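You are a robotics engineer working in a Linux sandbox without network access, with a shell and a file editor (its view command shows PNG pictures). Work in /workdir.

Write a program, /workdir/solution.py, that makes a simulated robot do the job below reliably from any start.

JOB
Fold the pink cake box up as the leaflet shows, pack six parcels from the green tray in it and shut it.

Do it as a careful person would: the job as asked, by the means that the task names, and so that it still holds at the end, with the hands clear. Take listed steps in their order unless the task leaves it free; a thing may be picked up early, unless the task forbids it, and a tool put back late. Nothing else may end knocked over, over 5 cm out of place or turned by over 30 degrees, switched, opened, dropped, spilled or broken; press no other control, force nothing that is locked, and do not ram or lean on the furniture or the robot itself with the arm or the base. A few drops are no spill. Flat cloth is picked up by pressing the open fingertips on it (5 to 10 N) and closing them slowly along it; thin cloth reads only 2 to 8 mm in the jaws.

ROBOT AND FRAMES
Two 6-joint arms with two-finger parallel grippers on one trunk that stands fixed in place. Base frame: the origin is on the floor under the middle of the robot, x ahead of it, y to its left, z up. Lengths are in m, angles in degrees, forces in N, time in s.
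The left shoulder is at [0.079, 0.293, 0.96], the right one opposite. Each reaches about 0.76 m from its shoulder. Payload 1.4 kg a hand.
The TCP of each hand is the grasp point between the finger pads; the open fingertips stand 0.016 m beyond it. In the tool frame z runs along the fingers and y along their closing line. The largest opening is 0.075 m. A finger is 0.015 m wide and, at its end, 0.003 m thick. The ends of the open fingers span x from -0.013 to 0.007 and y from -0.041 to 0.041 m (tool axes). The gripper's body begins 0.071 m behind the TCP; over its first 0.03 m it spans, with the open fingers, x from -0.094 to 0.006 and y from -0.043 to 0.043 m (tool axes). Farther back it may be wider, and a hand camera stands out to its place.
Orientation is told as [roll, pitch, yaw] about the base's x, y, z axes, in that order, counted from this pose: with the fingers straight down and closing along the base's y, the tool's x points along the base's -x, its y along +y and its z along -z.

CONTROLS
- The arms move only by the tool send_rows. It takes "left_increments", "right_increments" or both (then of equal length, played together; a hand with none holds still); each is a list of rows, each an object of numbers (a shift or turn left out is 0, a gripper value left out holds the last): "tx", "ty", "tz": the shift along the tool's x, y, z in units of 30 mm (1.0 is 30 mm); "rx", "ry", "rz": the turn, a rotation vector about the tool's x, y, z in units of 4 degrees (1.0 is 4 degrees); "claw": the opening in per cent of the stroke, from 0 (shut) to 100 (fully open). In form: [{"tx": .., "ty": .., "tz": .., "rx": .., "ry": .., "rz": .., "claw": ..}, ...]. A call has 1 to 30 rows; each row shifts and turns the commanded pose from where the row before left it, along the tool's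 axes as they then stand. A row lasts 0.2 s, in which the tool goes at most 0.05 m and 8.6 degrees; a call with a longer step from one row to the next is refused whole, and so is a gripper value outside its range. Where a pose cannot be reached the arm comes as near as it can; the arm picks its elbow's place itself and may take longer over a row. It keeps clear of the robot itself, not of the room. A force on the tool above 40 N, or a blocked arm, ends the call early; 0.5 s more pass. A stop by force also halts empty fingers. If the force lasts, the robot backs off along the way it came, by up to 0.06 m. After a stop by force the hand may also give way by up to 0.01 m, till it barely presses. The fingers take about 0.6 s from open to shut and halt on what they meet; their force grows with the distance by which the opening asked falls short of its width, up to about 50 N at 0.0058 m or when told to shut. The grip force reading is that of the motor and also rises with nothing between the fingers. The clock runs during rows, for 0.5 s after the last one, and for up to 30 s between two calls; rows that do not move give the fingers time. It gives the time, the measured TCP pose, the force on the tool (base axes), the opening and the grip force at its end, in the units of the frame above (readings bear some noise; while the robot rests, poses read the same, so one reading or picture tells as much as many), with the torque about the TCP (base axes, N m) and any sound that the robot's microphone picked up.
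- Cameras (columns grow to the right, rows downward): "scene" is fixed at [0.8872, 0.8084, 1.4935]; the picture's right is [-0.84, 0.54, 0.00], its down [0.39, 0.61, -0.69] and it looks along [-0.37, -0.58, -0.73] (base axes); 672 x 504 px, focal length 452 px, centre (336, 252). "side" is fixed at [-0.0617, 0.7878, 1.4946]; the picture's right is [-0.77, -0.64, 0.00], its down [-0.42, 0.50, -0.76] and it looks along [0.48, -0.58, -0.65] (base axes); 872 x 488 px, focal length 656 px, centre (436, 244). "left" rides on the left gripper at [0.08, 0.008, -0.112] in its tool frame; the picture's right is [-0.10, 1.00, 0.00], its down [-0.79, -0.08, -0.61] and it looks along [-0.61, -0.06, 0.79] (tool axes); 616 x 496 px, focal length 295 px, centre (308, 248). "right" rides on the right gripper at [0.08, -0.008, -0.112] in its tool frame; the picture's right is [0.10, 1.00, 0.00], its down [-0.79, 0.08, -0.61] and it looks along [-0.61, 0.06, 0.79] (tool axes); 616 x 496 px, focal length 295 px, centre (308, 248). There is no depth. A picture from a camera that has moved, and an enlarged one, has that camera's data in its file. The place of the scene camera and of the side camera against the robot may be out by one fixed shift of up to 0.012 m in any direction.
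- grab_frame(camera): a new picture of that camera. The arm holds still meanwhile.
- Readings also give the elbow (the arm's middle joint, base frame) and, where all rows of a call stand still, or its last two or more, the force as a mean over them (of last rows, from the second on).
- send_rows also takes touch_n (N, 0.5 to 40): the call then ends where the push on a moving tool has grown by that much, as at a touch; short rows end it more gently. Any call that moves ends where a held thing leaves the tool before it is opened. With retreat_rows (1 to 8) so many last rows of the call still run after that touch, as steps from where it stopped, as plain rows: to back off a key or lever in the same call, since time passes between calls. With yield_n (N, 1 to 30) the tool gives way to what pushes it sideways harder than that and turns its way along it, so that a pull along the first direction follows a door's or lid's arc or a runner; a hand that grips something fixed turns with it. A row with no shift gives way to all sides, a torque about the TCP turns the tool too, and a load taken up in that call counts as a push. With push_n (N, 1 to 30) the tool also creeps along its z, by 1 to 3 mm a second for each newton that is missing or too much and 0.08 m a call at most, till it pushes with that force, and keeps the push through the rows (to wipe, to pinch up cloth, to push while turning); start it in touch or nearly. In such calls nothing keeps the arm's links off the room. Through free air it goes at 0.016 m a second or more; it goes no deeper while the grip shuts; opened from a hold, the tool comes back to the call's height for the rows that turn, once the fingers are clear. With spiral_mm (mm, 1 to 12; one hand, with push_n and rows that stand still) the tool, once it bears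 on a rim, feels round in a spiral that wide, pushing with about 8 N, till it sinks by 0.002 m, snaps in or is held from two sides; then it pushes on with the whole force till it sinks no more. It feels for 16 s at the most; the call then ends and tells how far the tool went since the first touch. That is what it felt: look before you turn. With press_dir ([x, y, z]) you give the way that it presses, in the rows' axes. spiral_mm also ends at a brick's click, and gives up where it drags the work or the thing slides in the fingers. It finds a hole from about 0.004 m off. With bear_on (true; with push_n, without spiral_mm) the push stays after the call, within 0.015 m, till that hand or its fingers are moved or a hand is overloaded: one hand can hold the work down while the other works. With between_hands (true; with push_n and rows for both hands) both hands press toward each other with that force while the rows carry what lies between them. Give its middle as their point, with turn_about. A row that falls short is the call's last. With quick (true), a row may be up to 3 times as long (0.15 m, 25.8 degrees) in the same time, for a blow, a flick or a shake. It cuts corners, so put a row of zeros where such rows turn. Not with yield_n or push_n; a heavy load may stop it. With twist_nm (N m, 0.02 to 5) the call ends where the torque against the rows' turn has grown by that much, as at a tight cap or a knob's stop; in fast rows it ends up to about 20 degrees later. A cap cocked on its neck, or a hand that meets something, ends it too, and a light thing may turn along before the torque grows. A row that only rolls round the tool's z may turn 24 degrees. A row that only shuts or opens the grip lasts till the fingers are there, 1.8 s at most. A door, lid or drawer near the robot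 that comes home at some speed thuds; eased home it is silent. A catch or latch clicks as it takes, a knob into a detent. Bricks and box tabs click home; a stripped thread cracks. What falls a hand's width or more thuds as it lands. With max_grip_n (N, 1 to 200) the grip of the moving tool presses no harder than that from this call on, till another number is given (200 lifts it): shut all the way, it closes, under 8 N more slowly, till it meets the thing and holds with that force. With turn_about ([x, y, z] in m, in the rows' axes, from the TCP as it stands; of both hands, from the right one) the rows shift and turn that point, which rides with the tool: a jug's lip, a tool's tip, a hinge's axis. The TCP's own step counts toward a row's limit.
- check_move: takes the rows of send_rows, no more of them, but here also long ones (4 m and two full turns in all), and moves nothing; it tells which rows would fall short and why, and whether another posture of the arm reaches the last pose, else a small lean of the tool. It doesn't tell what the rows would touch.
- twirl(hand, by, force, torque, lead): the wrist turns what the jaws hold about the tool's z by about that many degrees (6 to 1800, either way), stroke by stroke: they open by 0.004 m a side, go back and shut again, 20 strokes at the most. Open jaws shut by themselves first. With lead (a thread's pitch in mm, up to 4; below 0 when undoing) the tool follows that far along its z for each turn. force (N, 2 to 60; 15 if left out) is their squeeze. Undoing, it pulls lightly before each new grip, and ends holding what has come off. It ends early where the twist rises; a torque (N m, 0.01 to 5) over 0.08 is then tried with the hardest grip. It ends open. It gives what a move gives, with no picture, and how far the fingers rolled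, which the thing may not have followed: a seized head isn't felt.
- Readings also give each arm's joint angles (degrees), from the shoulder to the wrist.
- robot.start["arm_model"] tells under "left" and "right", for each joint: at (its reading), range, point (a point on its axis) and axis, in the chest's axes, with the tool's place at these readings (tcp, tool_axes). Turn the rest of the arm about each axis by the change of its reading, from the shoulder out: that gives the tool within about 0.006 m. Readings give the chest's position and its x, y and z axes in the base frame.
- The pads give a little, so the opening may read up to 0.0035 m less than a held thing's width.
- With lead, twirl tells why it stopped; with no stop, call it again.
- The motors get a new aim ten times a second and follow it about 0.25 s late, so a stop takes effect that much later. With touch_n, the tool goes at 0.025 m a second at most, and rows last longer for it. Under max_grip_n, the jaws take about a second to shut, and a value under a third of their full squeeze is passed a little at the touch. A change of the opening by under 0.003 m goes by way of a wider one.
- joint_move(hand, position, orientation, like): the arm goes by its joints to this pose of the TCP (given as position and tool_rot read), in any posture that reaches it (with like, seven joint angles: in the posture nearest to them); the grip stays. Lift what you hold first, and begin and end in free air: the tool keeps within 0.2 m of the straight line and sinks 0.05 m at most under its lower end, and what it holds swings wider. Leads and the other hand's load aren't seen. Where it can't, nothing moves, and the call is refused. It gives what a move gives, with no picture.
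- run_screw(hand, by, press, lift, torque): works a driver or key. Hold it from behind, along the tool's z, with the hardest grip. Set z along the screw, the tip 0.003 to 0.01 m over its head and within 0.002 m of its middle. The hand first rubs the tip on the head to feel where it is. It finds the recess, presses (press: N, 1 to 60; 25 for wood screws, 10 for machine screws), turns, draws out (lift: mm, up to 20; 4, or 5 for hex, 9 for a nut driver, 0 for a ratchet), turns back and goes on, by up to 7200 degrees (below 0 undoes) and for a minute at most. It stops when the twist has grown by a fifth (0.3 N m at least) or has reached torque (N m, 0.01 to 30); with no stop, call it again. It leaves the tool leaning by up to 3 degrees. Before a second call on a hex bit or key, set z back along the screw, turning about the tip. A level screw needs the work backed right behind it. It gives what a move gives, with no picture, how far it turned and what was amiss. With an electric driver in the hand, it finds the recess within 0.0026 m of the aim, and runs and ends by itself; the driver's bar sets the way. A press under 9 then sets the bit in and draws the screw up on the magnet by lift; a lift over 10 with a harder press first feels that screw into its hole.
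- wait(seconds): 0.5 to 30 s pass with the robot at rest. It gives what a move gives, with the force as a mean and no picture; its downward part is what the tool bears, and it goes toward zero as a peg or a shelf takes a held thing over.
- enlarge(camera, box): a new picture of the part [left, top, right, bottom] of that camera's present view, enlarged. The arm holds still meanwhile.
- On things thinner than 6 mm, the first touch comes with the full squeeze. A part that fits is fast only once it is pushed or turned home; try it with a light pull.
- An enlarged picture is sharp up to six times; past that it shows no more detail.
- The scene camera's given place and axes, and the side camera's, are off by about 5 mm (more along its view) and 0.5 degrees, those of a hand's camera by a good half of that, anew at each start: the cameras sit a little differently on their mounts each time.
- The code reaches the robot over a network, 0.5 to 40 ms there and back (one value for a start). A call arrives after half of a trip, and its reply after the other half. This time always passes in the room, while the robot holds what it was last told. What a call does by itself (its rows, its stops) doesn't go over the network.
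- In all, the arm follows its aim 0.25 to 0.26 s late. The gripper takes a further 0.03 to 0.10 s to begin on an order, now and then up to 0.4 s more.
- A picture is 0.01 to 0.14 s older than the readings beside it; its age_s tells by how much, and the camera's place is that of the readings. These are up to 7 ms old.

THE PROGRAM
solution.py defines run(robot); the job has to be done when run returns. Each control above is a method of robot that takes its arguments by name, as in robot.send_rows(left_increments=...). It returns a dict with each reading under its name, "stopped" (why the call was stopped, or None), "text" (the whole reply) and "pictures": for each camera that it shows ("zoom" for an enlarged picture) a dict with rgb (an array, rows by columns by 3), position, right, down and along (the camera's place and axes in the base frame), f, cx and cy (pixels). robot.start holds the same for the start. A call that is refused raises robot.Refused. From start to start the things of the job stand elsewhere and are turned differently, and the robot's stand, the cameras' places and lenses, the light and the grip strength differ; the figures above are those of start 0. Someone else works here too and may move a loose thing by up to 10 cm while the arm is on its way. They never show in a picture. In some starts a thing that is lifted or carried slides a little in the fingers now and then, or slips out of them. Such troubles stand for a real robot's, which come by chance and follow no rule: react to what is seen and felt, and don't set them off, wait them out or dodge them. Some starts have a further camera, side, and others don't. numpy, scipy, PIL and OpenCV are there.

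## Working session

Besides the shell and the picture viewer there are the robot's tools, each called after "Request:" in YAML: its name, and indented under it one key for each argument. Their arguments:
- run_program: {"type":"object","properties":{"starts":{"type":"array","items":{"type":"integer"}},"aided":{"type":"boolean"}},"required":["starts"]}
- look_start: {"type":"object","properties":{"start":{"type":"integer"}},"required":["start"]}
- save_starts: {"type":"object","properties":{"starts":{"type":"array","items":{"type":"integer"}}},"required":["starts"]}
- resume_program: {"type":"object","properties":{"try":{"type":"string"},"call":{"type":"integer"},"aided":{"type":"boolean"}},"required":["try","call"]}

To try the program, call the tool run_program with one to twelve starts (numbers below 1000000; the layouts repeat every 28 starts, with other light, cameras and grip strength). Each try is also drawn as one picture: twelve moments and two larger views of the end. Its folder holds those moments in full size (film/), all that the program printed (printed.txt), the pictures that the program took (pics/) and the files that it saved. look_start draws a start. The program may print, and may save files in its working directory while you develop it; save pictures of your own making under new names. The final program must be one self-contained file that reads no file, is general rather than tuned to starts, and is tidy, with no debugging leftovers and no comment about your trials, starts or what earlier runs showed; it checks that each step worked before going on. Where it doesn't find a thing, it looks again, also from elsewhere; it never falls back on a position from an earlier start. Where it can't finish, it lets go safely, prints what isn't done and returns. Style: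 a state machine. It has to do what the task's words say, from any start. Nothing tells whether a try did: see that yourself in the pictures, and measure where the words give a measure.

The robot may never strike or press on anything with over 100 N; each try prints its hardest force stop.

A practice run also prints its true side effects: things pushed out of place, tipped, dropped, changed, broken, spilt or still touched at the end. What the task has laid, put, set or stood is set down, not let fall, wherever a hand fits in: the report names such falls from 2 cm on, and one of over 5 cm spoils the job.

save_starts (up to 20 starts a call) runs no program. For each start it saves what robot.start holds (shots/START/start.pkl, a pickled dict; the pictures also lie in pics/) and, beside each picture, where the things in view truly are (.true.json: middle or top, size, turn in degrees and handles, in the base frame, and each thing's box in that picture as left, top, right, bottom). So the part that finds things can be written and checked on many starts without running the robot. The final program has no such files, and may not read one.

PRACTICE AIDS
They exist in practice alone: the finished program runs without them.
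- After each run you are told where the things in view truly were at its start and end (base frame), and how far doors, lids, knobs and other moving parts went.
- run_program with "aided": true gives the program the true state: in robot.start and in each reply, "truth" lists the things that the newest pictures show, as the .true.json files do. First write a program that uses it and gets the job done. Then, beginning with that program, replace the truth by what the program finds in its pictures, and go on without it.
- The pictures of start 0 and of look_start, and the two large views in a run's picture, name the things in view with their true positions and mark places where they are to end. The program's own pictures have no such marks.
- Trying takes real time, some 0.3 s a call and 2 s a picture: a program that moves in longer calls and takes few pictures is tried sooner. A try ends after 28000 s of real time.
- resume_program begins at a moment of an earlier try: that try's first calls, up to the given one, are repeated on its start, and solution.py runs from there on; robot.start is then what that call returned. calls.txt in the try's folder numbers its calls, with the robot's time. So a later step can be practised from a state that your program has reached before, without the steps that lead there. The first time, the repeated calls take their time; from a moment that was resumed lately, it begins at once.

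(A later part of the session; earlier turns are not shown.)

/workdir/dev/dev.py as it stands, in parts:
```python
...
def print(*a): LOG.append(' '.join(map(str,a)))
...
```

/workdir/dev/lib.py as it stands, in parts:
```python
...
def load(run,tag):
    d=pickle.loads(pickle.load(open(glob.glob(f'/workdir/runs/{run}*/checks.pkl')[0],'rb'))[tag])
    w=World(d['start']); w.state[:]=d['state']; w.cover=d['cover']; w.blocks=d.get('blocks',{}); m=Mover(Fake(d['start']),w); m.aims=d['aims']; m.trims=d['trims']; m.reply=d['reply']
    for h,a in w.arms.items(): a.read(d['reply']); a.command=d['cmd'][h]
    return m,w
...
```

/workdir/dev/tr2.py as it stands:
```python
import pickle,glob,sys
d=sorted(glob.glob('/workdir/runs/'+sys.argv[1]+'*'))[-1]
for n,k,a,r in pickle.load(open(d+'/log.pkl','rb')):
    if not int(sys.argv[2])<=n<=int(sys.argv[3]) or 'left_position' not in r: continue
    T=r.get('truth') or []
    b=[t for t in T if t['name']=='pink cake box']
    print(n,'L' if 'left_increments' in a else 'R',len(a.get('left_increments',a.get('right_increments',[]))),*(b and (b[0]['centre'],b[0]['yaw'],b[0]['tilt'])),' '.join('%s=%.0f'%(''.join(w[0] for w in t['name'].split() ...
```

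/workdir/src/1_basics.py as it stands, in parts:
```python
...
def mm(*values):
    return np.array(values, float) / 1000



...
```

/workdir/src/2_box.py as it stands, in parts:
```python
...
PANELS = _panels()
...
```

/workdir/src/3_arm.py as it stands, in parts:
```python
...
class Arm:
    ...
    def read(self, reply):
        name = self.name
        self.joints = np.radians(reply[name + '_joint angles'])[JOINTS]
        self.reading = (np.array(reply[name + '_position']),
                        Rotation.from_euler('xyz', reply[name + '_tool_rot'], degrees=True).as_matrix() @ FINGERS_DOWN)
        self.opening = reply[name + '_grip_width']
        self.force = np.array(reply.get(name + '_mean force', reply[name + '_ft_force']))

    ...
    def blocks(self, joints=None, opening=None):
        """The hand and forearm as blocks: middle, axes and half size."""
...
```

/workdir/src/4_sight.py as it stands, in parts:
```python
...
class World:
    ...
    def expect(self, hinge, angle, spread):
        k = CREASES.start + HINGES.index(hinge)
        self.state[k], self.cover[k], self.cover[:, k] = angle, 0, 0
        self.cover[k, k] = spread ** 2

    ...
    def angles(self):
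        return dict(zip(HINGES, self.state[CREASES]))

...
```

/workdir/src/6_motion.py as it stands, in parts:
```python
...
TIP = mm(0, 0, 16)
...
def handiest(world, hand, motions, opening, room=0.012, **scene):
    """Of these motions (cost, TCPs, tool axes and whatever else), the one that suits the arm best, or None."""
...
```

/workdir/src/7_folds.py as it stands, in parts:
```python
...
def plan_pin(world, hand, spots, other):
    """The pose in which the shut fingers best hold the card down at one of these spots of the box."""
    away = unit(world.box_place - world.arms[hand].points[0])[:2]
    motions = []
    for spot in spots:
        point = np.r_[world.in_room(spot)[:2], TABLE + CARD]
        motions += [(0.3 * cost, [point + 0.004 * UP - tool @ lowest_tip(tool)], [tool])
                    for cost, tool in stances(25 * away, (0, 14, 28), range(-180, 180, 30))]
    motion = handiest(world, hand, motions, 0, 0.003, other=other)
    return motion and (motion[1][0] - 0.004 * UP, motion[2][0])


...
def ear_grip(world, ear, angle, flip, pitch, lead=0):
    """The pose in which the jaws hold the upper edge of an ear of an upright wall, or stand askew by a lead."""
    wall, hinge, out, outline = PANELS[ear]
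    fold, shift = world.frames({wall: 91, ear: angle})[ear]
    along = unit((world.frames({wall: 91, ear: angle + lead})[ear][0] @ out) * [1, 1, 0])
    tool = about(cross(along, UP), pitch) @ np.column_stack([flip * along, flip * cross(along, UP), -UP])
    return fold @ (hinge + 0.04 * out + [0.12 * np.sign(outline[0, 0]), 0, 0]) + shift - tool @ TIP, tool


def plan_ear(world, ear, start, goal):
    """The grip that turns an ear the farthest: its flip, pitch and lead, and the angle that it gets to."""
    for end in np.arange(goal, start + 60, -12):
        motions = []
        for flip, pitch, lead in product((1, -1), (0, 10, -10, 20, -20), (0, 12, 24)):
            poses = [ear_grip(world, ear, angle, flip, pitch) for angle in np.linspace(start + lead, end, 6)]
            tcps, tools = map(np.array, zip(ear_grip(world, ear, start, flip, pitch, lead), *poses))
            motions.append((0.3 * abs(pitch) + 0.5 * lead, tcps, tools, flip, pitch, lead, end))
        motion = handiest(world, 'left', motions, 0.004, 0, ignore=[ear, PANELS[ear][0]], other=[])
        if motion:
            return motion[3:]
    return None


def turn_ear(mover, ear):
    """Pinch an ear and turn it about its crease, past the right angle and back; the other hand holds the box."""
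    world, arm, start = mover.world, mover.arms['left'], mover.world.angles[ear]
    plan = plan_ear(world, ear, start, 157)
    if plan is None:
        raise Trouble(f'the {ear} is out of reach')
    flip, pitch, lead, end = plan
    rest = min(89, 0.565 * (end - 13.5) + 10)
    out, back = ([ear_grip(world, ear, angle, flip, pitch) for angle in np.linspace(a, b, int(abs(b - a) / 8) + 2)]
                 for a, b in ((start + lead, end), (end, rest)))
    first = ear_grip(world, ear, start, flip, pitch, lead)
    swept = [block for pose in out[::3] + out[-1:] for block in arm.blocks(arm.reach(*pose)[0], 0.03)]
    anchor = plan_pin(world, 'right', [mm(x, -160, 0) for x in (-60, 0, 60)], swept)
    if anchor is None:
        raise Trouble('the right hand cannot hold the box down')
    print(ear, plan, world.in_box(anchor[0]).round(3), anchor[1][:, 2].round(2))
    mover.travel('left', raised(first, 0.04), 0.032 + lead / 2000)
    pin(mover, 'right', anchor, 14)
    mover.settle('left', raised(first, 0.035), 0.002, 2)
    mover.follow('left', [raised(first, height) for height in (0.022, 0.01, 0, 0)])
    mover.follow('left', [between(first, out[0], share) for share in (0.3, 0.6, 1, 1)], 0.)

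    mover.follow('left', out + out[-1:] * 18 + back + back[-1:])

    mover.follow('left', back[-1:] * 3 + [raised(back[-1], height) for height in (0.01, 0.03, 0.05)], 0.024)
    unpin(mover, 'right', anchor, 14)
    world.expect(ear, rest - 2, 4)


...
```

View /workdir/start0/pics/000_scene.png

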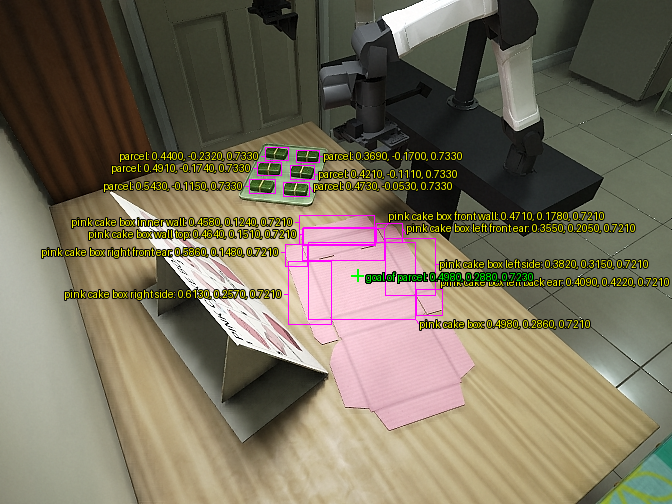

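```bash
cd /workdir; python3 dev/tr2.py 052 250 296 left | cut -c1-230; python3 dev/tr2.py 037 150 193 left | cut -c1-200 | head -50
```

```text
251 L 6 [0.395, 0.15, 0.721] 2.0 0 lfe=-10 ls=88 rfe=-20 rs=90 lbe=-10 l [293, 18, 800] [-1, -2, -100] [1, -3, 0] [0.0, 0.06, -0.05] 0.032
252 R 23 [0.395, 0.15, 0.721] 2.0 0 lfe=-10 rfe=-20 ls=88 rs=90 lbe=-10 l [293, 18, 800] [-1, -2, -100] [1, -2, -1] [0.03, 0.03, -0.01] 0.032
253 R 5 [0.395, 0.15, 0.722] 2.0 0 lfe=-10 rfe=-20 ls=88 rs=90 lbe=-10 l [293, 18, 800] [-1, -2, -100] [2, -2, -1] [-0.03, 0.02, -0.02] 0.032
254 L 2 [0.395, 0.15, 0.722] 2.0 0 lfe=-10 rfe=-20 ls=88 rs=90 lbe=-10 l [292, 16, 799] [0, -3, -100] [0, 0, 1] [-0.01, 0.05, -0.05] 0.032
255 L 2 [0.395, 0.15, 0.722] 2.0 0 lfe=-10 rfe=-20 ls=88 rs=90 lbe=-10 l [291, 17, 797] [0, -2, -100] [0, -1, 1] [0.05, 0.03, -0.03] 0.032
256 L 4 [0.395, 0.15, 0.722] 2.0 0 lfe=-10 rfe=-20 ls=88 rs=90 lbe=-10 l [290, 18, 764] [0, -2, -100] [0, 1, 1] [0.03, 0.05, -0.07] 0.032
257 L 4 [0.395, 0.15, 0.722] 2.0 0 lfe=-11 rfe=-20 ls=90 rs=90 lbe=-10 l [293, 17, 764] [0, -2, -100] [2, 0, 1] [-0.02, -0.02, -0.02] 0.002
258 L 30 [0.395, 0.15, 0.721] 2.0 0 lfe=157 ls=91 rfe=-20 lbe=-10 rs=90 l [315, 97, 766] [-2, 2, 67] [2, -2, 7] [0.86, 0.14, -0.05] 0.0023
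259 L 21 [0.395, 0.15, 0.722] 2.0 0 lfe=90 rfe=-20 ls=90 rs=90 lbe=-10 l [340, 60, 764] [-2, 0, 0] [-2, 2, 3] [0.08, 0.06, 0.03] 0.002
260 L 6 [0.395, 0.15, 0.722] 2.0 0 lfe=90 rfe=-20 ls=88 rs=90 lbe=-10 l [341, 59, 809] [-2, -1, 0] [1, 1, -2] [0.01, -0.03, 0.07] 0.0241
261 R 5 [0.395, 0.15, 0.722] 2.0 0 lfe=90 rfe=-20 ls=88 rs=90 lbe=-10 l [339, 60, 810] [-2, -1, 0] [2, 0, -1] [-0.05, -0.04, 0.01] 0.0241
262 R 28 [0.395, 0.15, 0.722] 2.0 0 lfe=90 ls=88 rfe=-20 rs=90 lbe=-10 l [339, 60, 810] [-2, -1, 0] [2, 0, -2] [-0.01, 0.03, 0.03] 0.0241
263 L 15 [0.395, 0.15, 0.722] 2.0 0 rfe=-20 rs=90 lfe=90 rbe=-20 ls=88 l [503, 33, 807] [-2, 11, 85] [-5, 1, 1] [0.02, -0.05, -0.03] 0.0439
264 R 16 [0.395, 0.15, 0.722] 2.0 0 rfe=-20 lfe=90 rs=90 ls=88 rbe=-20 l [503, 33, 807] [-2, 11, 85] [-5, 1, 0] [0.03, -0.02, -0.04] 0.0439
265 R 5 [0.395, 0.15, 0.722] 2.0 0 rfe=-20 lfe=90 rs=90 ls=88 rbe=-20 l [503, 33, 807] [-2, 11, 85] [-4, 1, 0] [0.05, -0.06, 0.0] 0.0439
266 L 2 [0.395, 0.15, 0.722] 2.0 0 rfe=-20 lfe=90 rs=90 ls=88 rbe=-20 l [502, 34, 801] [-2, 11, 86] [-2, 2, 1] [0.04, 0.0, -0.01] 0.0439
267 L 2 [0.395, 0.15, 0.722] 2.0 0 rfe=-20 lfe=90 rs=90 ls=88 rbe=-20 l [503, 32, 801] [-2, 11, 86] [-5, 2, 0] [0.08, -0.05, 0.0] 0.0439
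268 L 4 [0.395, 0.15, 0.722] 2.0 0 rfe=-20 lfe=90 rs=90 ls=88 rbe=-20 l [504, 33, 766] [-2, 11, 86] [0, -1, 1] [0.04, 0.01, -0.01] 0.0439
269 L 4 [0.398, 0.151, 0.722] 1.0 0 rfe=3 lfe=90 rs=90 ls=88 rbe=-20 l [490, 29, 767] [-2, 12, 86] [5, 1, 4] [0.18, 0.03, -0.05] 0.002
270 L 30 [0.423, 0.161, 0.721] -13.0 0 rfe=130 rs=89 lfe=89 rbe=-20 ls=88 l [474, 84, 762] [-1, 4, -58] [3, -5, 10] [-0.34, -0.24, 1.27] 0.0026
271 L 20 [0.423, 0.161, 0.721] -13.0 0 rfe=75 rs=88 lfe=89 ls=88 rbe=-20 l [460, 56, 764] [-4, 7, 0] [3, -6, 9] [0.73, -0.61, -0.23] 0.0026
272 L 6 [0.423, 0.161, 0.722] -13.0 0 rfe=74 lfe=89 rs=88 ls=88 rbe=-20 l [455, 63, 806] [-3, 9, 1] [0, -1, 0] [-0.01, -0.05, 0.01] 0.0244
273 R 5 [0.424, 0.16, 0.722] -13.0 0 rfe=74 lfe=89 rs=88 ls=88 rbe=-20 l [452, 64, 808] [-2, 9, 1] [-2, 1, -1] [-0.02, -0.02, -0.02] 0.0244
274 R 14 [0.424, 0.16, 0.722] -13.0 0 rfe=74 rs=88 lfe=89 ls=88 rbe=-20 l [452, 64, 809] [-2, 9, 1] [-3, 0, -1] [-0.05, -0.02, 0.01] 0.0244
275 L 23 [0.424, 0.16, 0.722] -13.0 0 rbe=-20 rs=88 lbe=-10 ls=88 l [496, 266, 802] [2, 8, -109] [0, 0, 0] [-0.03, 0.01, 0.04] 0.0323
276 R 17 [0.424, 0.16, 0.722] -13.0 0 rfe=74 rbe=-20 l [496, 266, 801] [2, 9, -109] [0, 0, 2] [-0.03, 0.05, 0.01] 0.0323
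277 R 5 [0.424, 0.16, 0.722] -13.0 0 rfe=74 rbe=-20 l [496, 266, 801] [2, 9, -109] [-1, 0, 1] [-0.01, 0.03, 0.04] 0.0323
278 L 2 [0.424, 0.16, 0.722] -13.0 0 rfe=74 rbe=-20 l [498, 269, 798] [2, 9, -109] [-1, 0, 2] [-0.06, -0.01, -0.02] 0.0323
279 L 4 [0.424, 0.16, 0.722] -13.0 0 rbe=-20 rfe=74 l [498, 270, 763] [2, 9, -109] [0, 0, 1] [-0.01, 0.03, 0.04] 0.0323
280 L 4 [0.424, 0.16, 0.722] -13.0 0 rbe=-20 rfe=74 l [497, 270, 762] [1, 9, -109] [-1, 0, 2] [-0.03, 0.0, 0.04] 0.0
281 L 30 [0.424, 0.16, 0.722] -13.0 0 rfe=74 rs=88 rbe=-20 ls=88 l [469, 205, 760] [-1, 10, 66] [3, -1, -2] [0.05, 0.02, -0.03] 0.0
282 L 23 [0.424, 0.16, 0.722] -13.0 0 rfe=74 rbe=-20 lbe=-10 rs=88 l [450, 236, 760] [-2, 8, 0] [-3, 1, 1] [-0.04, -0.02, 0.02] 0.0
283 L 6 [0.424, 0.16, 0.722] -13.0 0 rfe=74 rbe=-20 lbe=-10 rs=88 l [452, 235, 805] [-2, 8, 0] [1, -1, -2] [-0.03, -0.02, 0.02] 0.0241
284 R 5 [0.424, 0.16, 0.722] -13.0 0 rfe=74 rbe=-20 lbe=-10 rs=88 l [449, 236, 806] [-2, 9, 0] [0, 0, -1] [-0.03, -0.03, 0.01] 0.0241
285 R 15 [0.424, 0.16, 0.722] -13.0 0 rbe=-20 lbe=-10 rs=88 ls=88 lfe=89 rfe=74 l [449, 236, 807] [-2, 9, 0] [0, 0, -1] [-0.02, -0.02, -0.01] 0.0241
286 L 16 [0.424, 0.16, 0.722] -13.0 0 lbe=-10 ls=88 lfe=89 rs=88 l [285, 269, 803] [0, 1, 99] [2, 0, 0] [-0.02, 0.06, -0.04] 0.032
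287 R 17 [0.424, 0.16, 0.722] -13.0 0 rfe=74 lbe=-10 ls=88 rs=88 lfe=89 l [286, 270, 803] [-1, 1, 100] [2, 1, 0] [-0.07, 0.0, 0.0] 0.032
288 R 5 [0.424, 0.16, 0.722] -13.0 0 rfe=74 lbe=-10 ls=88 lfe=89 rs=88 l [286, 270, 803] [-1, 1, 100] [1, 0, -1] [-0.04, 0.03, -0.03] 0.032
289 L 2 [0.424, 0.16, 0.722] -13.0 0 rfe=74 lbe=-10 ls=88 lfe=89 rs=88 l [288, 270, 799] [-1, 1, 100] [-1, 1, 1] [-0.06, 0.08, -0.03] 0.032
290 L 4 [0.424, 0.16, 0.722] -13.0 0 lbe=-10 rfe=74 ls=88 lfe=89 l [286, 270, 764] [-1, 1, 100] [-1, 0, 2] [-0.03, 0.05, -0.04] 0.032
291 L 4 [0.424, 0.16, 0.722] -13.0 0 lbe=-10 rfe=74 ls=88 lfe=89 l [286, 270, 764] [-1, 1, 100] [1, -1, 1] [0.01, 0.0, -0.04] 0.0
292 L 30 [0.393, 0.14, 0.722] 0.0 0 lbe=151 ls=83 rfe=74 lfe=89 l [314, 196, 762] [0, -1, -66] [4, 0, -2] [0.04, -0.01, 0.07] 0.0
293 L 21 [0.393, 0.14, 0.722] 0.0 0 lbe=86 rfe=74 ls=83 l [340, 235, 761] [-1, -1, 0] [2, 0, -1] [0.03, 0.01, -0.08] 0.0
294 L 6 [0.393, 0.14, 0.722] 0.0 0 lbe=87 rfe=74 ls=83 l [343, 234, 808] [-1, -2, 0] [0, 0, -2] [0.02, -0.1, -0.08] 0.0241
295 R 5 [0.392, 0.143, 0.722] 0.0 0 lbe=86 rfe=74 ls=83 rs=88 l [340, 235, 810] [-1, -1, 1] [0, 0, -3] [0.03, -0.05, -0.04] 0.0241
296 R 15 [0.392, 0.143, 0.722] 0.0 0 lbe=86 ls=83 rbe=-20 rs=88 lfe=89 l [340, 234, 810] [-1, -1, 1] [3, -1, -1] [-0.02, -0.02, -0.02] 0.0241
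150 R 5 [0.4, 0.154, 0.722] 2.0 0 rfe=-6 lfe=86 rs=85 ls=84 l [500, 29, 806] [-2, 1, 70] [0, 1, 0] [0.0, -0.01, 0.0] 0.0439
151 L 2 [0.4, 0.154, 0.722] 2.0 0 rfe=-6 lfe=86 rs=85 ls=84 rbe=-6 l [500, 32, 802] [-1, 1, 70] [-1, 0, 1] [0.02, 0.01, 0.01] 0.0439
152 L 4 [0.4, 0.154, 0.722] 2.0 0 rfe=-6 lfe=86 rs=85 ls=84 rbe=-6 l [500, 31, 767] [-1, 1, 70] [0, 1, 1] [0.02, 0.02, 0.01] 0.0439
153 L 4 [0.404, 0.154, 0.722] 2.0 0 rfe=21 lfe=85 rs=90 ls=84 rbe=-6 l [486, 34, 764] [-2, 1, 70] [6, -3, 0] [0.54, 0.01, -0.07] 0.002
154 L 30 [0.408, 0.153, 0.722] 1.0 0 rfe=144 rs=90 lfe=85 rbe=-6 ls=84 l [480, 100, 762] [0, -4, -58] [4, -5, 2] [0.28, 0.03, 0.84] 0.0023
155 L 11 [0.406, 0.154, 0.723] 1.0 1 rfe=89 rs=89 lfe=85 ls=84 rbe=-6 l [462, 69, 764] [-2, -2, 1] [-1, 1, 0] [0.02, 0.02, -0.02] 0.002
156 L 6 [0.406, 0.154, 0.722] 1.0 0 rfe=81 lfe=85 rs=85 ls=84 rbe=-6 l [458, 70, 810] [-2, -1, 1] [0, -1, -2] [-0.03, -0.04, -0.03] 0.0241
157 R 5 [0.406, 0.154, 0.722] 1.0 0 rfe=81 lfe=85 rs=85 ls=84 rbe=-6 l [456, 71, 810] [-2, -1, 1] [1, -1, -2] [0.02, -0.05, -0.02] 0.0241
158 R 13 [0.406, 0.154, 0.722] 1.0 0 rfe=81 rs=85 lfe=85 ls=84 rbe=-6 l [456, 71, 811] [-2, -1, 1] [1, -1, -1] [0.02, -0.04, -0.06] 0.0241
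159 L 16 [0.406, 0.154, 0.722] 1.0 0 rbe=-6 rs=85 rfe=81 l [490, 281, 801] [1, -1, -91] [0, 0, 0] [0.02, 0.03, 0.01] 0.032
160 R 17 [0.406, 0.154, 0.722] 1.0 0 rbe=-6 rfe=81 rs=85 l [491, 281, 802] [1, -1, -91] [-1, 0, 0] [-0.01, -0.03, 0.02] 0.032
161 R 5 [0.406, 0.154, 0.722] 1.0 0 rbe=-6 rfe=81 rs=85 l [492, 281, 802] [1, -1, -91] [-1, 1, 0] [0.04, -0.04, 0.02] 0.032
162 L 2 [0.406, 0.154, 0.722] 1.0 0 rbe=-6 rfe=81 rs=85 l [493, 280, 799] [1, -1, -91] [-4, 0, 1] [0.04, 0.04, 0.05] 0.032
163 L 2 [0.406, 0.154, 0.722] 1.0 0 rbe=-6 rfe=81 rs=85 l [494, 279, 798] [1, -1, -92] [-4, 0, 1] [0.05, 0.01, 0.01] 0.032
164 L 4 [0.406, 0.154, 0.722] 1.0 0 rbe=-6 rfe=81 rs=85 l [495, 279, 764] [1, -1, -92] [0, 0, 1] [-0.01, 0.03, 0.01] 0.032
165 L 4 [0.405, 0.154, 0.722] 2.0 0 rfe=81 rs=90 l [498, 279, 763] [2, -1, -92] [-1, 0, 3] [-0.12, 0.03, 0.07] 0.002
166 L 30 [0.405, 0.154, 0.722] 2.0 0 rbe=151 rs=91 rfe=81 lfe=85 l [477, 201, 764] [-2, 0, 62] [3, 1, 3] [-0.12, -0.09, -0.41] 0.002
167 L 14 [0.405, 0.154, 0.722] 2.0 0 rbe=91 rs=90 rfe=81 l [455, 237, 763] [-1, -1, 1] [-2, 0, 1] [-0.04, -0.02, 0.02] 0.002
168 L 6 [0.405, 0.154, 0.722] 2.0 0 rbe=85 rfe=81 rs=85 l [457, 236, 807] [-1, -2, 1] [0, -1, -2] [0.04, -0.02, 0.04] 0.0241
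169 R 5 [0.405, 0.154, 0.722] 2.0 0 rbe=85 rfe=81 rs=85 l [454, 237, 808] [-1, -1, 1] [0, 0, -2] [0.0, -0.01, 0.04] 0.0241
170 R 15 [0.405, 0.154, 0.722] 2.0 0 rbe=85 rs=85 ls=84 rfe=81 l [454, 237, 809] [-1, -1, 1] [0, 0, -1] [-0.01, -0.01, 0.04] 0.0241
171 L 16 [0.405, 0.154, 0.722] 2.0 0 ls=84 rbe=85 lfe=85 rs=85 l [299, 269, 803] [-1, 1, 93] [3, 0, -2] [0.01, 0.07, -0.05] 0.032
172 R 17 [0.405, 0.154, 0.722] 2.0 0 rfe=81 ls=84 l [299, 269, 803] [-1, 1, 93] [2, 0, -1] [-0.01, 0.02, -0.03] 0.032
173 R 5 [0.405, 0.154, 0.722] 2.0 0 rfe=81 ls=84 l [299, 269, 803] [-1, 1, 93] [1, 0, -2] [-0.02, 0.04, -0.02] 0.032
174 L 2 [0.405, 0.154, 0.722] 2.0 0 rfe=81 ls=84 l [299, 272, 800] [-1, 1, 94] [-1, -1, 1] [-0.04, 0.03, 0.01] 0.032
175 L 4 [0.405, 0.154, 0.722] 2.0 0 rfe=81 ls=84 l [299, 272, 764] [-1, 1, 94] [-1, 1, 2] [-0.04, 0.04, 0.04] 0.032
176 L 4 [0.404, 0.154, 0.722] 2.0 0 lbe=-3 rfe=81 ls=90 l [301, 273, 764] [-2, 1, 94] [0, 0, 3] [0.1, -0.04, -0.01] 0.002
177 L 30 [0.403, 0.154, 0.721] 2.0 0 lbe=153 ls=91 rfe=81 lfe=85 l [324, 194, 762] [0, -2, -63] [4, -1, 5] [-0.32, 0.07, 0.02] 0.002
178 L 14 [0.403, 0.154, 0.722] 2.0 0 lbe=90 ls=90 rfe=81 rbe=85 l [345, 235, 762] [-2, -1, 1] [2, 0, 5] [-0.07, 0.19, -0.07] 0.002
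179 L 6 [0.403, 0.154, 0.722] 2.0 0 lbe=86 rfe=81 ls=84 rbe=85 l [347, 233, 809] [-2, -2, 1] [0, 0, -2] [-0.04, 0.0, -0.08] 0.0241
180 R 5 [0.403, 0.154, 0.722] 2.0 0 lbe=86 rfe=81 ls=84 rbe=85 l [344, 234, 810] [-2, -1, 1] [-1, 0, -2] [-0.04, -0.07, -0.08] 0.0241
181 R 15 [0.403, 0.154, 0.722] 2.0 0 lbe=86 ls=84 rbe=85 lfe=85 rs=85 l [344, 234, 810] [-2, -1, 1] [-1, 0, -2] [-0.03, -0.04, -0.04] 0.0241
182 L 5 [0.403, 0.154, 0.722] 2.0 0 rs=85 ls=84 rfe=81 rbe=85 lfe=85 lbe=86 l [405, 152, 856] [-2, -1, 0] [-4, 1, 0] [-0.04, -0.03, -0.03] 0.0241
183 R 0 [0.403, 0.154, 0.722] 2.0 0 rs=85 ls=84 rfe=81 rbe=85 lfe=85 lbe=86 l [404, 152, 856] [-2, -1, 1] [-4, 2, 1] [-0.02, 0.01, 0.01] 0.0241
185 L 15 [0.403, 0.154, 0.722] 2.0 0 lfe=85 rfe=81 ls=84 rs=85 lbe=86 l [403, 89, 825] [0, -2, -88] [-1, 2, 0] [0.02, 0.06, 0.04] 0.0241
186 R 0 [0.403, 0.154, 0.722] 2.0 0 lfe=85 rfe=81 ls=84 rs=85 lbe=86 l [403, 89, 825] [0, -2, -88] [-1, 0, 1] [0.02, 0.02, 0.03] 0.0241
188 L 25 [0.403, 0.154, 0.722] 2.0 0 lbe=86 rbe=85 ls=84 rs=85 lfe=85 rfe=81 l [398, 211, 825] [-1, 1, 70] [4, -1, -1] [-0.03, 0.04, -0.02] 0.0241
189 R 0 [0.403, 0.154, 0.722] 2.0 0 lbe=86 rbe=85 ls=84 rs=85 lfe=85 rfe=81 l [398, 211, 825] [-1, 1, 70] [3, 0, -1] [-0.01, 0.03, -0.05] 0.0241
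191 L 12 [0.403, 0.154, 0.722] 2.0 0 ls=84 lfe=85 lbe=86 rfe=81 rbe=85 rs=85 l [343, 148, 825] [-2, -1, 2] [0, -1, 0] [0.0, 0.0, 0.03] 0.0241
192 R 0 [0.403, 0.154, 0.722] 2.0 0 ls=84 lfe=85 lbe=86 rfe=81 rbe=85 rs=85 l [343, 148, 825] [-2, -1, 2] [0, 0, 0] [0.0, -0.05, 0.03] 0.0241
```

View /workdir/runs/052_start18/film/03_505s.png

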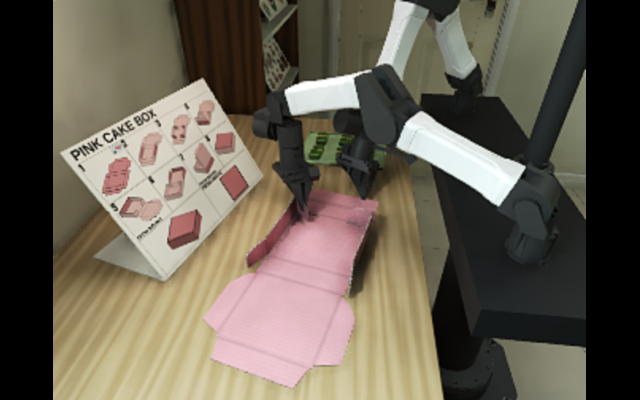

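```bash
cd /workdir
python3 - <<'E'
import re
p='/workdir/src/7_folds.py'; s=open(p).read()
s=s.replace("return fold @ (hinge + 0.04 * out + [0.12 * np.sign(outline[0, 0]), 0, 0]) + shift - tool @ TIP, tool","return fold @ (hinge + 0.045 * out + [0.127 * np.sign(outline[0, 0]), 0, 0]) + shift - tool @ TIP, tool")
old=s[s.index("def plan_ear("):s.index("def turn_ear(")]
new='''def ear_limit(flip, pitch):
    """The angle of an ear at which the finger that holds it meets the wall."""
    reach = 0.038 - 0.017 * np.tan(np.radians(pitch + (41 if flip > 0 else 0)))
    return 175 - np.degrees(np.arctan2(0.0075, reach))


def plan_ear(world, ear, start, goal):
    """The grip that turns an ear the farthest: its flip, pitch and lead, and the angle that it gets to."""
    for most in np.arange(goal, start + 60, -12):
        motions = []
        for flip, pitch, lead in product((1, -1), (0, 10, -10, 20, -20), (0, 12, 24)):
            end = min(most, ear_limit(flip, pitch))
            poses = [ear_grip(world, ear, angle, flip, pitch) for angle in np.linspace(start + lead, end, 6)]
            tcps, tools = map(np.array, zip(ear_grip(world, ear, start, flip, pitch, lead), *poses))
            motions.append((0.3 * abs(pitch) + 0.5 * lead + most - end, tcps, tools, flip, pitch, lead, end))
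        motion = handiest(world, 'left', motions, 0.004, 0, ignore=[ear, PANELS[ear][0]], other=[])
        if motion:
            return motion[3:]
    return None


'''
s=s.replace(old,new); open(p,'w').write(s)
E
./b e15 050_start18 sides
```

```text
resume call 250
```

Request:
resume_program:
  try: "050_start18"
  call: 250
  aided: true

```text
start 18: the program ran to its end; ended at 447 s after 0 calls; force stops 0; side effects: none; picture: runs/053_start18/film.png
truly, at the start (base frame, m): pink cake box middle [0.433, 0.112, 0.721], turned 5.0 degrees; parcel middle [0.474, -0.32, 0.733], turned 89.0 degrees; pink cake box inside top [0.433, 0.114, 0.723], turned 5.0 degrees; parcel middle [0.481, -0.227, 0.733], turned 82.0 degrees; parcel middle [0.396, -0.315, 0.733], turned 84.0 degrees; parcel middle [0.403, -0.221, 0.733], turned 91.0 degrees; parcel middle [0.318, -0.309, 0.733], turned 88.0 degrees; parcel middle [0.325, -0.215, 0.733], turned 83.0 degrees; pink cake box left front ear middle [0.324, -0.01, 0.721], turned to -0.0 degrees (shut 90.0, open 0.0); pink cake box left side middle [0.315, 0.102, 0.721], turned to 0.0 degrees (shut 90.0, open 0.0); pink cake box front wall middle [0.443, 0.001, 0.721], turned to -0.0 degrees (shut 90.0, open 0.0); pink cake box wall top middle [0.445, -0.026, 0.721], turned to -0.0 degrees (shut 90.0, open 0.0); pink cake box inner wall middle [0.448, -0.054, 0.721], turned to -0.0 degrees (shut 90.0, open 0.0); pink cake box left back ear middle [0.305, 0.212, 0.721], turned to 0.0 degrees (shut 90.0, open 0.0); green tray middle [0.399, -0.268, 0.726], turned 86.0 degrees; pink cake box back wall middle [0.424, 0.223, 0.721], turned to -0.0 degrees (shut 90.0, open 0.0)
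truly, at the end (base frame, m): pink cake box middle [0.395, 0.15, 0.721], turned 2.0 degrees; parcel middle [0.474, -0.32, 0.733], turned 89.0 degrees; pink cake box inside top [0.395, 0.152, 0.723], turned 2.0 degrees; parcel middle [0.481, -0.227, 0.733], turned 82.0 degrees; parcel middle [0.396, -0.315, 0.733], turned 84.0 degrees; parcel middle [0.403, -0.221, 0.733], turned 91.0 degrees; parcel middle [0.318, -0.309, 0.733], turned 88.0 degrees; parcel middle [0.325, -0.215, 0.733], turned 83.0 degrees; pink cake box right side middle [0.489, 0.153, 0.746], turned to 90.3 degrees (shut 90.0, open 0.0); pink cake box left side middle [0.3, 0.147, 0.746], turned to 87.7 degrees (shut 90.0, open 0.0); pink cake box front wall middle [0.399, 0.039, 0.722], turned to 0.2 degrees (shut 90.0, open 0.0); pink cake box back wall middle [0.391, 0.262, 0.722], turned to 0.0 degrees (shut 90.0, open 0.0); pink cake box right back ear middle [0.495, 0.263, 0.746], turned to -19.9 degrees (shut 90.0, open 0.0); pink cake box right front ear middle [0.503, 0.043, 0.746], turned to -19.6 degrees (shut 90.0, open 0.0); pink cake box wall top middle [0.4, 0.011, 0.722], turned to -0.1 degrees (shut 90.0, open 0.0); pink cake box left back ear middle [0.291, 0.257, 0.746], turned to -9.9 degrees (shut 90.0, open 0.0)
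truly, parts that move: pink cake box left front ear turns from 90 (shut) to 0 (open) degrees: -0 at the start, -0 to -0 on the way, -0 at the end; pink cake box left side turns from 90 (shut) to 0 (open) degrees: 0 at the start, 0 to 87.7 on the way, 87.7 at the end; pink cake box front wall turns from 90 (shut) to 0 (open) degrees: -0 at the start, -0 to 0.2 on the way, 0.2 at the end; pink cake box wall top turns from 90 (shut) to 0 (open) degrees: -0 at the start, -0.1 to -0 on the way, -0.1 at the end; pink cake box inner wall turns from 90 (shut) to 0 (open) degrees: -0 at the start, -0 to -0 on the way, -0 at the end; pink cake box left back ear turns from 90 (shut) to 0 (open) degrees: 0 at the start, -9.9 to 0 on the way, -9.9 at the end; pink cake box back wall turns from 90 (shut) to 0 (open) degrees: -0 at the start, -0 to -0 on the way, 0 at the end; pink cake box right side turns from 90 (shut) to 0 (open) degrees: 90.3 at the start, 90.3 to 90.3 on the way, 90.3 at the end
```

```bash
cd /workdir; ./p
```

```text
/workdir/runs/053_start18
    try: experiment(m,extra)
  File "solution.py", line 1355, in experiment
    turn_ear(m,ear); print('=>',now(m,ear),now(m,PANELS[ear][0]),boxtruth(m),m.reply['time']); park(m,'right')
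  File "solution.py", line 1133, in turn_ear
    raise Trouble('the right hand cannot hold the box down')
<run_path>.Trouble: the right hand cannot hold the box down
```

```bash
cd /workdir; cat dev/lib.py; cat > /tmp/a.py <<'E'
import sys; sys.path.insert(0,'/workdir/dev')
from lib import *
m=load('050_start18','sides'); w=m.world if hasattr(m,'world') else m
E
python3 /tmp/a.py
```

```text
import glob,pickle,sys,time
for _f in sorted(glob.glob('/workdir/src/*.py')): exec(compile(open(_f).read(),_f,'exec'))
np.set_printoptions(suppress=True,linewidth=200,precision=2)
def save(n,im): cv2.imwrite(n,im[...,::-1])
def overlay(w,v):
    im=v.rgb.copy(); _,px,_,seen=w.edges(v,w.frames())
    for u in px[seen]: cv2.circle(im,(int(u[0]),int(u[1])),1,(0,0,255),-1)
    cs,_=cv2.findContours(v.hidden.astype('u1'),cv2.RETR_LIST,cv2.CHAIN_APPROX_SIMPLE); cv2.drawContours(im,cs,-1,(0,255,0),1)
    return im
def grid(ims,n=3,size=None):
    size=size or ims[0].shape[1::-1]
    ims=[cv2.resize(i,size,interpolation=cv2.INTER_AREA) for i in ims]; ims+= [ims[0]*0]*(-len(ims)%n)
    return np.vstack([np.hstack(ims[i:i+n]) for i in range(0,len(ims),n)])
class Fake:
    def __init__(s,start): s.start=start
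def load(run,tag):
    d=pickle.loads(pickle.load(open(glob.glob(f'/workdir/runs/{run}*/checks.pkl')[0],'rb'))[tag])
    w=World(d['start']); w.state[:]=d['state']; w.cover=d['cover']; w.blocks=d.get('blocks',{}); m=Mover(Fake(d['start']),w); m.aims=d['aims']; m.trims=d['trims']; m.reply=d['reply']
    for h,a in w.arms.items(): a.read(d['reply']); a.command=d['cmd'][h]
    return m,w
def looks(run):
    start,L=pickle.load(open(glob.glob(f'/workdir/runs/{run}*/looks.pkl')[0],'rb'))
    return start,L
def at_look(start,l):
    w=World(start); w.state[:]=l['state']; w.cover=l['cover'].astype('f8')
    for h,a in w.arms.items(): a.read(l['reply'])
    return w,View(w,l['cam'],l['pic'])
SHORT={'near':'left side','far':'right side','near wing':'left lid wing','far wing':'right lid wing','rim':'wall top','inner':'inner wall','front':'front wall','back':'back wall','near front ear':'left front ear','far front ear':'right front ear','near back ear':'left back ear','far back ear':'right back ear','lid':'box lid','tuck':'tuck'}
def tnow(l,part):
    r=[t['now'] for t in l['truth'] or [] if t['name'].endswith(SHORT.get(part,part)) and 'now' in t]
    return r[0] if r else None
```

```bash
cd /workdir; cat > /tmp/a.py <<'E'
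import sys; sys.path.insert(0,'/workdir/dev')
from lib import *
m,w=load('050_start18','sides'); arm=w.arms['left']
for ear in ('far back ear','near back ear','near front ear','far front ear'): w.expect(ear,-20 if 'far' in ear else -10,3)
for ear in ('near front ear','far front ear','far back ear','near back ear'):
    start=w.angles[ear]; plan=plan_ear(w,ear,start,157); flip,pitch,lead,end=plan
    out=[ear_grip(w, ear, angle, flip, pitch) for angle in np.linspace(start+lead, end, 22)]
    swept = [block for pose in out[::3] + out[-1:] for block in arm.blocks(arm.reach(*pose)[0], 0.03)]
    print(ear,plan,[(x,y) for x in (-60,0,60) for y in (-165,-160,-110,-50,0) if plan_pin(w,'right',[mm(x,y,0)],swept)])
    swept = [block for pose in out[::3] + out[-1:] for block in arm.blocks(arm.reach(*pose)[0], 0.004)]
    print(ear,plan,[(x,y) for x in (-60,0,60) for y in (-165,-160,-110,-50,0) if plan_pin(w,'right',[mm(x,y,0)],swept)])
E
python3 /tmp/a.py
```

```text
near front ear (-1, 0, 0, np.float64(157.0)) [(60, -165)]
near front ear (-1, 0, 0, np.float64(157.0)) [(60, -165)]
far front ear (1, 10, 24, np.float64(151.20245306877598)) [(-60, -165), (-60, -160), (-60, -110), (0, -165), (0, -160), (0, -110), (60, -165), (60, -160)]
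far front ear (1, 10, 24, np.float64(151.20245306877598)) [(-60, -165), (-60, -160), (-60, -110), (0, -165), (0, -160), (0, -110), (60, -165), (60, -160)]
far back ear (1, 0, 0, np.float64(157.0)) [(-60, -165), (-60, -160), (-60, -110), (-60, -50), (0, -165), (0, -160), (0, -110), (0, -50), (60, -165), (60, -160), (60, -110), (60, -50)]
far back ear (1, 0, 0, np.float64(157.0)) [(-60, -165), (-60, -160), (-60, -110), (-60, -50), (0, -165), (0, -160), (0, -110), (0, -50), (60, -165), (60, -160), (60, -110), (60, -50)]
near back ear (-1, 0, 0, np.float64(157.0)) [(-60, -165), (-60, -160), (-60, -110), (0, -165), (0, -160), (0, -110), (60, -165), (60, -160), (60, -110), (60, -50)]
near back ear (-1, 0, 0, np.float64(157.0)) [(-60, -165), (-60, -160), (-60, -110), (0, -165), (0, -160), (0, -110), (60, -165), (60, -160), (60, -110), (60, -50)]
```

```bash
cd /workdir; sed -i 's/\[mm(x, -160, 0) for x in (-60, 0, 60)\]/[mm(x, -165, 0) for x in (-62, 0, 62)]/; s/stances(25 \* away, (0, 14, 28), range(-180, 180, 30))/stances(25 * away, (0, 14, 28), range(-180, 180, 20))/' src/7_folds.py; ./b e15 050_start18 sides
```

```text
resume call 250
```

Request:
resume_program:
  try: "050_start18"
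  call: 250
  aided: true

```text
start 18: the program ran to its end; ended at 662 s after 98 calls; force stops 1, the hardest at 40 N; side effects: none; picture: runs/054_start18/film.png
truly, at the start (base frame, m): pink cake box middle [0.433, 0.112, 0.721], turned 5.0 degrees; parcel middle [0.474, -0.32, 0.733], turned 89.0 degrees; pink cake box inside top [0.433, 0.114, 0.723], turned 5.0 degrees; parcel middle [0.481, -0.227, 0.733], turned 82.0 degrees; parcel middle [0.396, -0.315, 0.733], turned 84.0 degrees; parcel middle [0.403, -0.221, 0.733], turned 91.0 degrees; parcel middle [0.318, -0.309, 0.733], turned 88.0 degrees; parcel middle [0.325, -0.215, 0.733], turned 83.0 degrees; pink cake box left front ear middle [0.324, -0.01, 0.721], turned to -0.0 degrees (shut 90.0, open 0.0); pink cake box left side middle [0.315, 0.102, 0.721], turned to 0.0 degrees (shut 90.0, open 0.0); pink cake box front wall middle [0.443, 0.001, 0.721], turned to -0.0 degrees (shut 90.0, open 0.0); pink cake box wall top middle [0.445, -0.026, 0.721], turned to -0.0 degrees (shut 90.0, open 0.0); pink cake box inner wall middle [0.448, -0.054, 0.721], turned to -0.0 degrees (shut 90.0, open 0.0); pink cake box left back ear middle [0.305, 0.212, 0.721], turned to 0.0 degrees (shut 90.0, open 0.0); green tray middle [0.399, -0.268, 0.726], turned 86.0 degrees; pink cake box back wall middle [0.424, 0.223, 0.721], turned to -0.0 degrees (shut 90.0, open 0.0)
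truly, at the end (base frame, m): pink cake box middle [0.399, 0.141, 0.722], turned 1.0 degrees; parcel middle [0.474, -0.32, 0.733], turned 89.0 degrees; pink cake box inside top [0.399, 0.142, 0.723], turned 1.0 degrees; parcel middle [0.481, -0.227, 0.733], turned 82.0 degrees; parcel middle [0.396, -0.315, 0.733], turned 84.0 degrees; parcel middle [0.403, -0.221, 0.733], turned 91.0 degrees; parcel middle [0.318, -0.309, 0.733], turned 88.0 degrees; parcel middle [0.325, -0.215, 0.733], turned 83.0 degrees; pink cake box inner wall middle [0.401, 0.047, 0.777], turned to 63.3 degrees (shut 90.0, open 0.0); pink cake box left side middle [0.303, 0.139, 0.746], turned to 88.2 degrees (shut 90.0, open 0.0); pink cake box left back ear middle [0.329, 0.223, 0.747], turned to 89.1 degrees (shut 90.0, open 0.0); pink cake box right back ear middle [0.473, 0.226, 0.754], turned to 88.5 degrees (shut 90.0, open 0.0); pink cake box right side middle [0.501, 0.143, 0.745], turned to 70.8 degrees (shut 90.0, open 0.0); pink cake box left front ear middle [0.334, 0.056, 0.747], turned to 89.2 degrees (shut 90.0, open 0.0); pink cake box front wall middle [0.401, 0.039, 0.741], turned to 52.0 degrees (shut 90.0, open 0.0); pink cake box wall top middle [0.401, 0.024, 0.764], turned to 41.3 degrees (shut 90.0, open 0.0)
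truly, parts that move: pink cake box left front ear turns from 90 (shut) to 0 (open) degrees: -0 at the start, -10.6 to 156.3 on the way, 89.2 at the end; pink cake box left side turns from 90 (shut) to 0 (open) degrees: 0 at the start, 0 to 92.1 on the way, 88.2 at the end; pink cake box front wall turns from 90 (shut) to 0 (open) degrees: -0 at the start, -3.3 to 90.1 on the way, 52 at the end; pink cake box wall top turns from 90 (shut) to 0 (open) degrees: -0 at the start, -0.2 to 83.1 on the way, 41.3 at the end; pink cake box inner wall turns from 90 (shut) to 0 (open) degrees: -0 at the start, -0.1 to 110.9 on the way, 63.3 at the end; pink cake box left back ear turns from 90 (shut) to 0 (open) degrees: 0 at the start, -9.9 to 156.7 on the way, 89.1 at the end; pink cake box back wall turns from 90 (shut) to 0 (open) degrees: -0 at the start, -0.2 to 3.1 on the way, 0 at the end; pink cake box right side turns from 90 (shut) to 0 (open) degrees: 90.3 at the start, 70.8 to 91.2 on the way, 70.8 at the end
```

```bash
cd /workdir; ./p
```

```text
/workdir/runs/054_start18
near front ear (-1, 0, 0, np.float64(157.0)) [ 0.07 -0.17  0.02] [-0.1   0.63 -0.77]
=> 89.3 88.0 [([0.395, 0.15], 2.0)] 478.2
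far front ear (1, 10, 24, np.float64(151.20245306877598)) [-0.   -0.17  0.02] [ 0.23  0.32 -0.92]
  > 269 left hand out of reach, approached as far as the arm can: row 2 (row 2: the arm would meet the other arm; short by 0.004 m and 5.0 degrees)
  > 270 left hand out of reach, approached as far as the arm can: row 1 (row 1: the arm would meet the other arm; short by 0.006 m and 8.0 degrees)
  > 271 right hand out of reach, approached as far as the arm can: row 1 (row 1: the arm would meet the other arm; short by 0.016 m and 3.0 degrees)
=> -5.8 90.5 [([0.398, 0.151], 1.0)] 502.1
  > 272 right hand out of reach, approached as far as the arm can: row 1 (row 1: the arm would meet the other arm; short by 0.023 m and 0.0 degrees)
far back ear (1, 0, 0, np.float64(157.0)) [-0.   -0.17  0.02] [ 0.23  0.32 -0.92]
=> 89.1 89.9 [([0.397, 0.15], 1.0)] 535.8
near back ear (-1, 0, 0, np.float64(157.0)) [ 0.06 -0.17  0.02] [ 0.23  0.32 -0.92]
=> 89.6 88.2 [([0.396, 0.15], 2.0)] 569.4
CHECK ears 296
299 fit 0.68 221 [388.8 151.3] 1.9 [([0.396, 0.15], 2.0)] {}
nip inner s 0 p 24 f -1 inset 23 t 36
   303 l touch A [-23.    1.1] [50.5 -2.7] t -3 F [-3. 19.] w 0.0736 0.1 = 0.5 0.5 -0.6 -0.0
   304 l shut A [-20.3  -1.8] [44.3 -4.8] t -2 F [ 0. 25.] w 0.0647 12.3 = 0.3 0.3 -0.1 0.4
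   305 l 36/58 A [-20.9  -2.9] [24.9 30.7] t 36 F [ 7. 18.] w 0.0568 7.2 = 32.1 32.1 -0.1 20.1
309 fit 0.67 219 [390.4 151.6] 2.2 [([0.396, 0.149], 2.0)] {'inner': (15.5, 9.8)}
CHECK nipped 309
0 0 -1 [0.03 0.03 0.02] [ 0.34 -0.15 -0.93]
   315 r lift A [69.3 18. ] [111.2   0.4] t -23 F [2. 1.] w 0.0455 0.0 = 0.0 9.8 0.0 4.4
   316 r lift A [53.4 19.2] [95.1  1. ] t -24 F [4. 3.] w 0.0455 1.5 = -0.0 9.8 -0.0 4.4
   317 r lift A [43.2 45.4] [84.9 27.2] t -24 F [ 2. -2.] w 0.0455 1.2 = 4.9 21.4 4.9 14.0
   318 r lift A [ 5.5 87. ] [47.8 69.2] t -23 F [8. 2.] w 0.0459 1.7 = 32.5 29.3 32.5 21.3
   319 r lift A [-52.7  93.6] [-11.1  75.2] t -24 F [6. 2.] w 0.0455 0.1 = 61.8 31.0 61.8 47.2
   320 r lift A [ 48.1 110.3] [90.  92.7] t -23 F [-1. -1.] w 0.0455 0.0 = 30.3 14.7 30.3 23.3
CHECK lifted 321
0 16 -1 [-0.03  0.04  0.02] [ 0.33 -0.38 -0.86]
   327 r roll A [-12.8  70.7] [14.3 57.9] t -25 F [3. 5.] w 0.03 0.5 = 70.9 26.6 70.9 47.1
   328 r roll A [-23.   57.5] [17.4 41.1] t -22 F [3. 4.] w 0.0436 0.1 = 70.9 29.5 70.9 67.7
   329 r roll A [-24.1  47.3] [15.3 33.1] t -20 F [5. 8.] w 0.0419 0.4 = 68.0 29.9 68.0 83.1
   330 r roll A [-20.4  42.9] [ 9.9 33.6] t -17 F [ 9. 18.] w 0.0317 14.9 = 73.4 72.1 73.4 50.0
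   331 r roll A [-22.1  39.3] [ 8.  33.2] t -11 F [10. 26.] w 0.0307 10.7 = 76.8 78.8 76.8 46.4
   332 r roll A [-24.2  35.2] [ 4.4 33. ] t -4 F [ 7. 29.] w 0.0287 11.3 = 81.6 93.4 81.6 36.3
  STOP 333 stopped in row 3 (left hand): the force on the tool passed its limit at 40 N (the readings
   333 r roll A [-27.3   5.8] [-0.1  9.1] t 7 F [0. 2.] w 0.0274 4.9 = 88.6 100.8 88.6 60.2
CHECK mid 333
  STOP 334 stopped in row 2 (right hand): the held thing left the tool; the commanded pose is now the
   335 r sq A [-17.6  12.5] [ 0.1 13.8] t 4 F [-4. -3.] w 0.0178 2.0 = 89.2 102.2 89.2 68.4
      L [0.2 0.4 3.6] [([0.397, 0.147], 1.0)]
  STOP 336 stopped in row 2 (right hand): the held thing left the tool; the commanded pose is now the
   337 r sq A [-10.1  17.2] [ 0.5 17.8] t 3 F [-3. -2.] w 0.0106 2.4 = 89.9 109.3 89.9 69.3
      L [ 0.  -0.2  4.4] [([0.398, 0.147], 2.0)]
   338 r sq A [-7.3 15.2] [ 1.3 15.4] t 2 F [-3. -2.] w 0.0086 29.6 = 90.0 110.9 90.0 69.2
      L [ 0.  -0.1  2.8] [([0.398, 0.146], 2.0)]
   339 r down A [-7.4 10.9] [ 1.2 11.1] t 1 F [-2.  2.] w 0.0086 29.5 = 90.1 110.6 90.1 69.5
      L [-1.6  0.2  2.1] [([0.398, 0.147], 2.0)]
   340 r ease A [-9.1 11. ] [ 1.5 11.2] t 1 F [5. 1.] w 0.0106 4.4 = 89.8 108.6 89.8 69.5
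      L [-1.74  0.43  2.92] [([0.398, 0.147], 2.0)]
   341 r open A [-22.1  12.5] [ 8.3 12.3] t -0 F [-4. -1.] w 0.0304 0.2 = 88.2 94.4 88.2 65.7
      L [-1.43  0.    2.92] [([0.398, 0.147], 2.0)]
   342 r up A [-21.6  77. ] [11.4 76.9] t -0 F [ 0. -2.] w 0.033 0.3 = 53.2 63.3 53.2 41.3
      L [-1.2  0.2  1.7] [([0.399, 0.141], 1.0)]
iw=63.3 ls=88.2 lbe=89.1 rbe=88.5 rs=70.8 lfe=89.2 fw=52.0 wt=41.3 | [([0.399, 0.141, 0.722], 1.0, 0)]
CHECK front 347
348 front iw=63.3 ls=88.2 lbe=89.1 rbe=88.5 rs=70.8 lfe=89.2 fw=52.0 wt=41.3 | [([0.399, 0.141, 0.722], 1.0, 0)]
```

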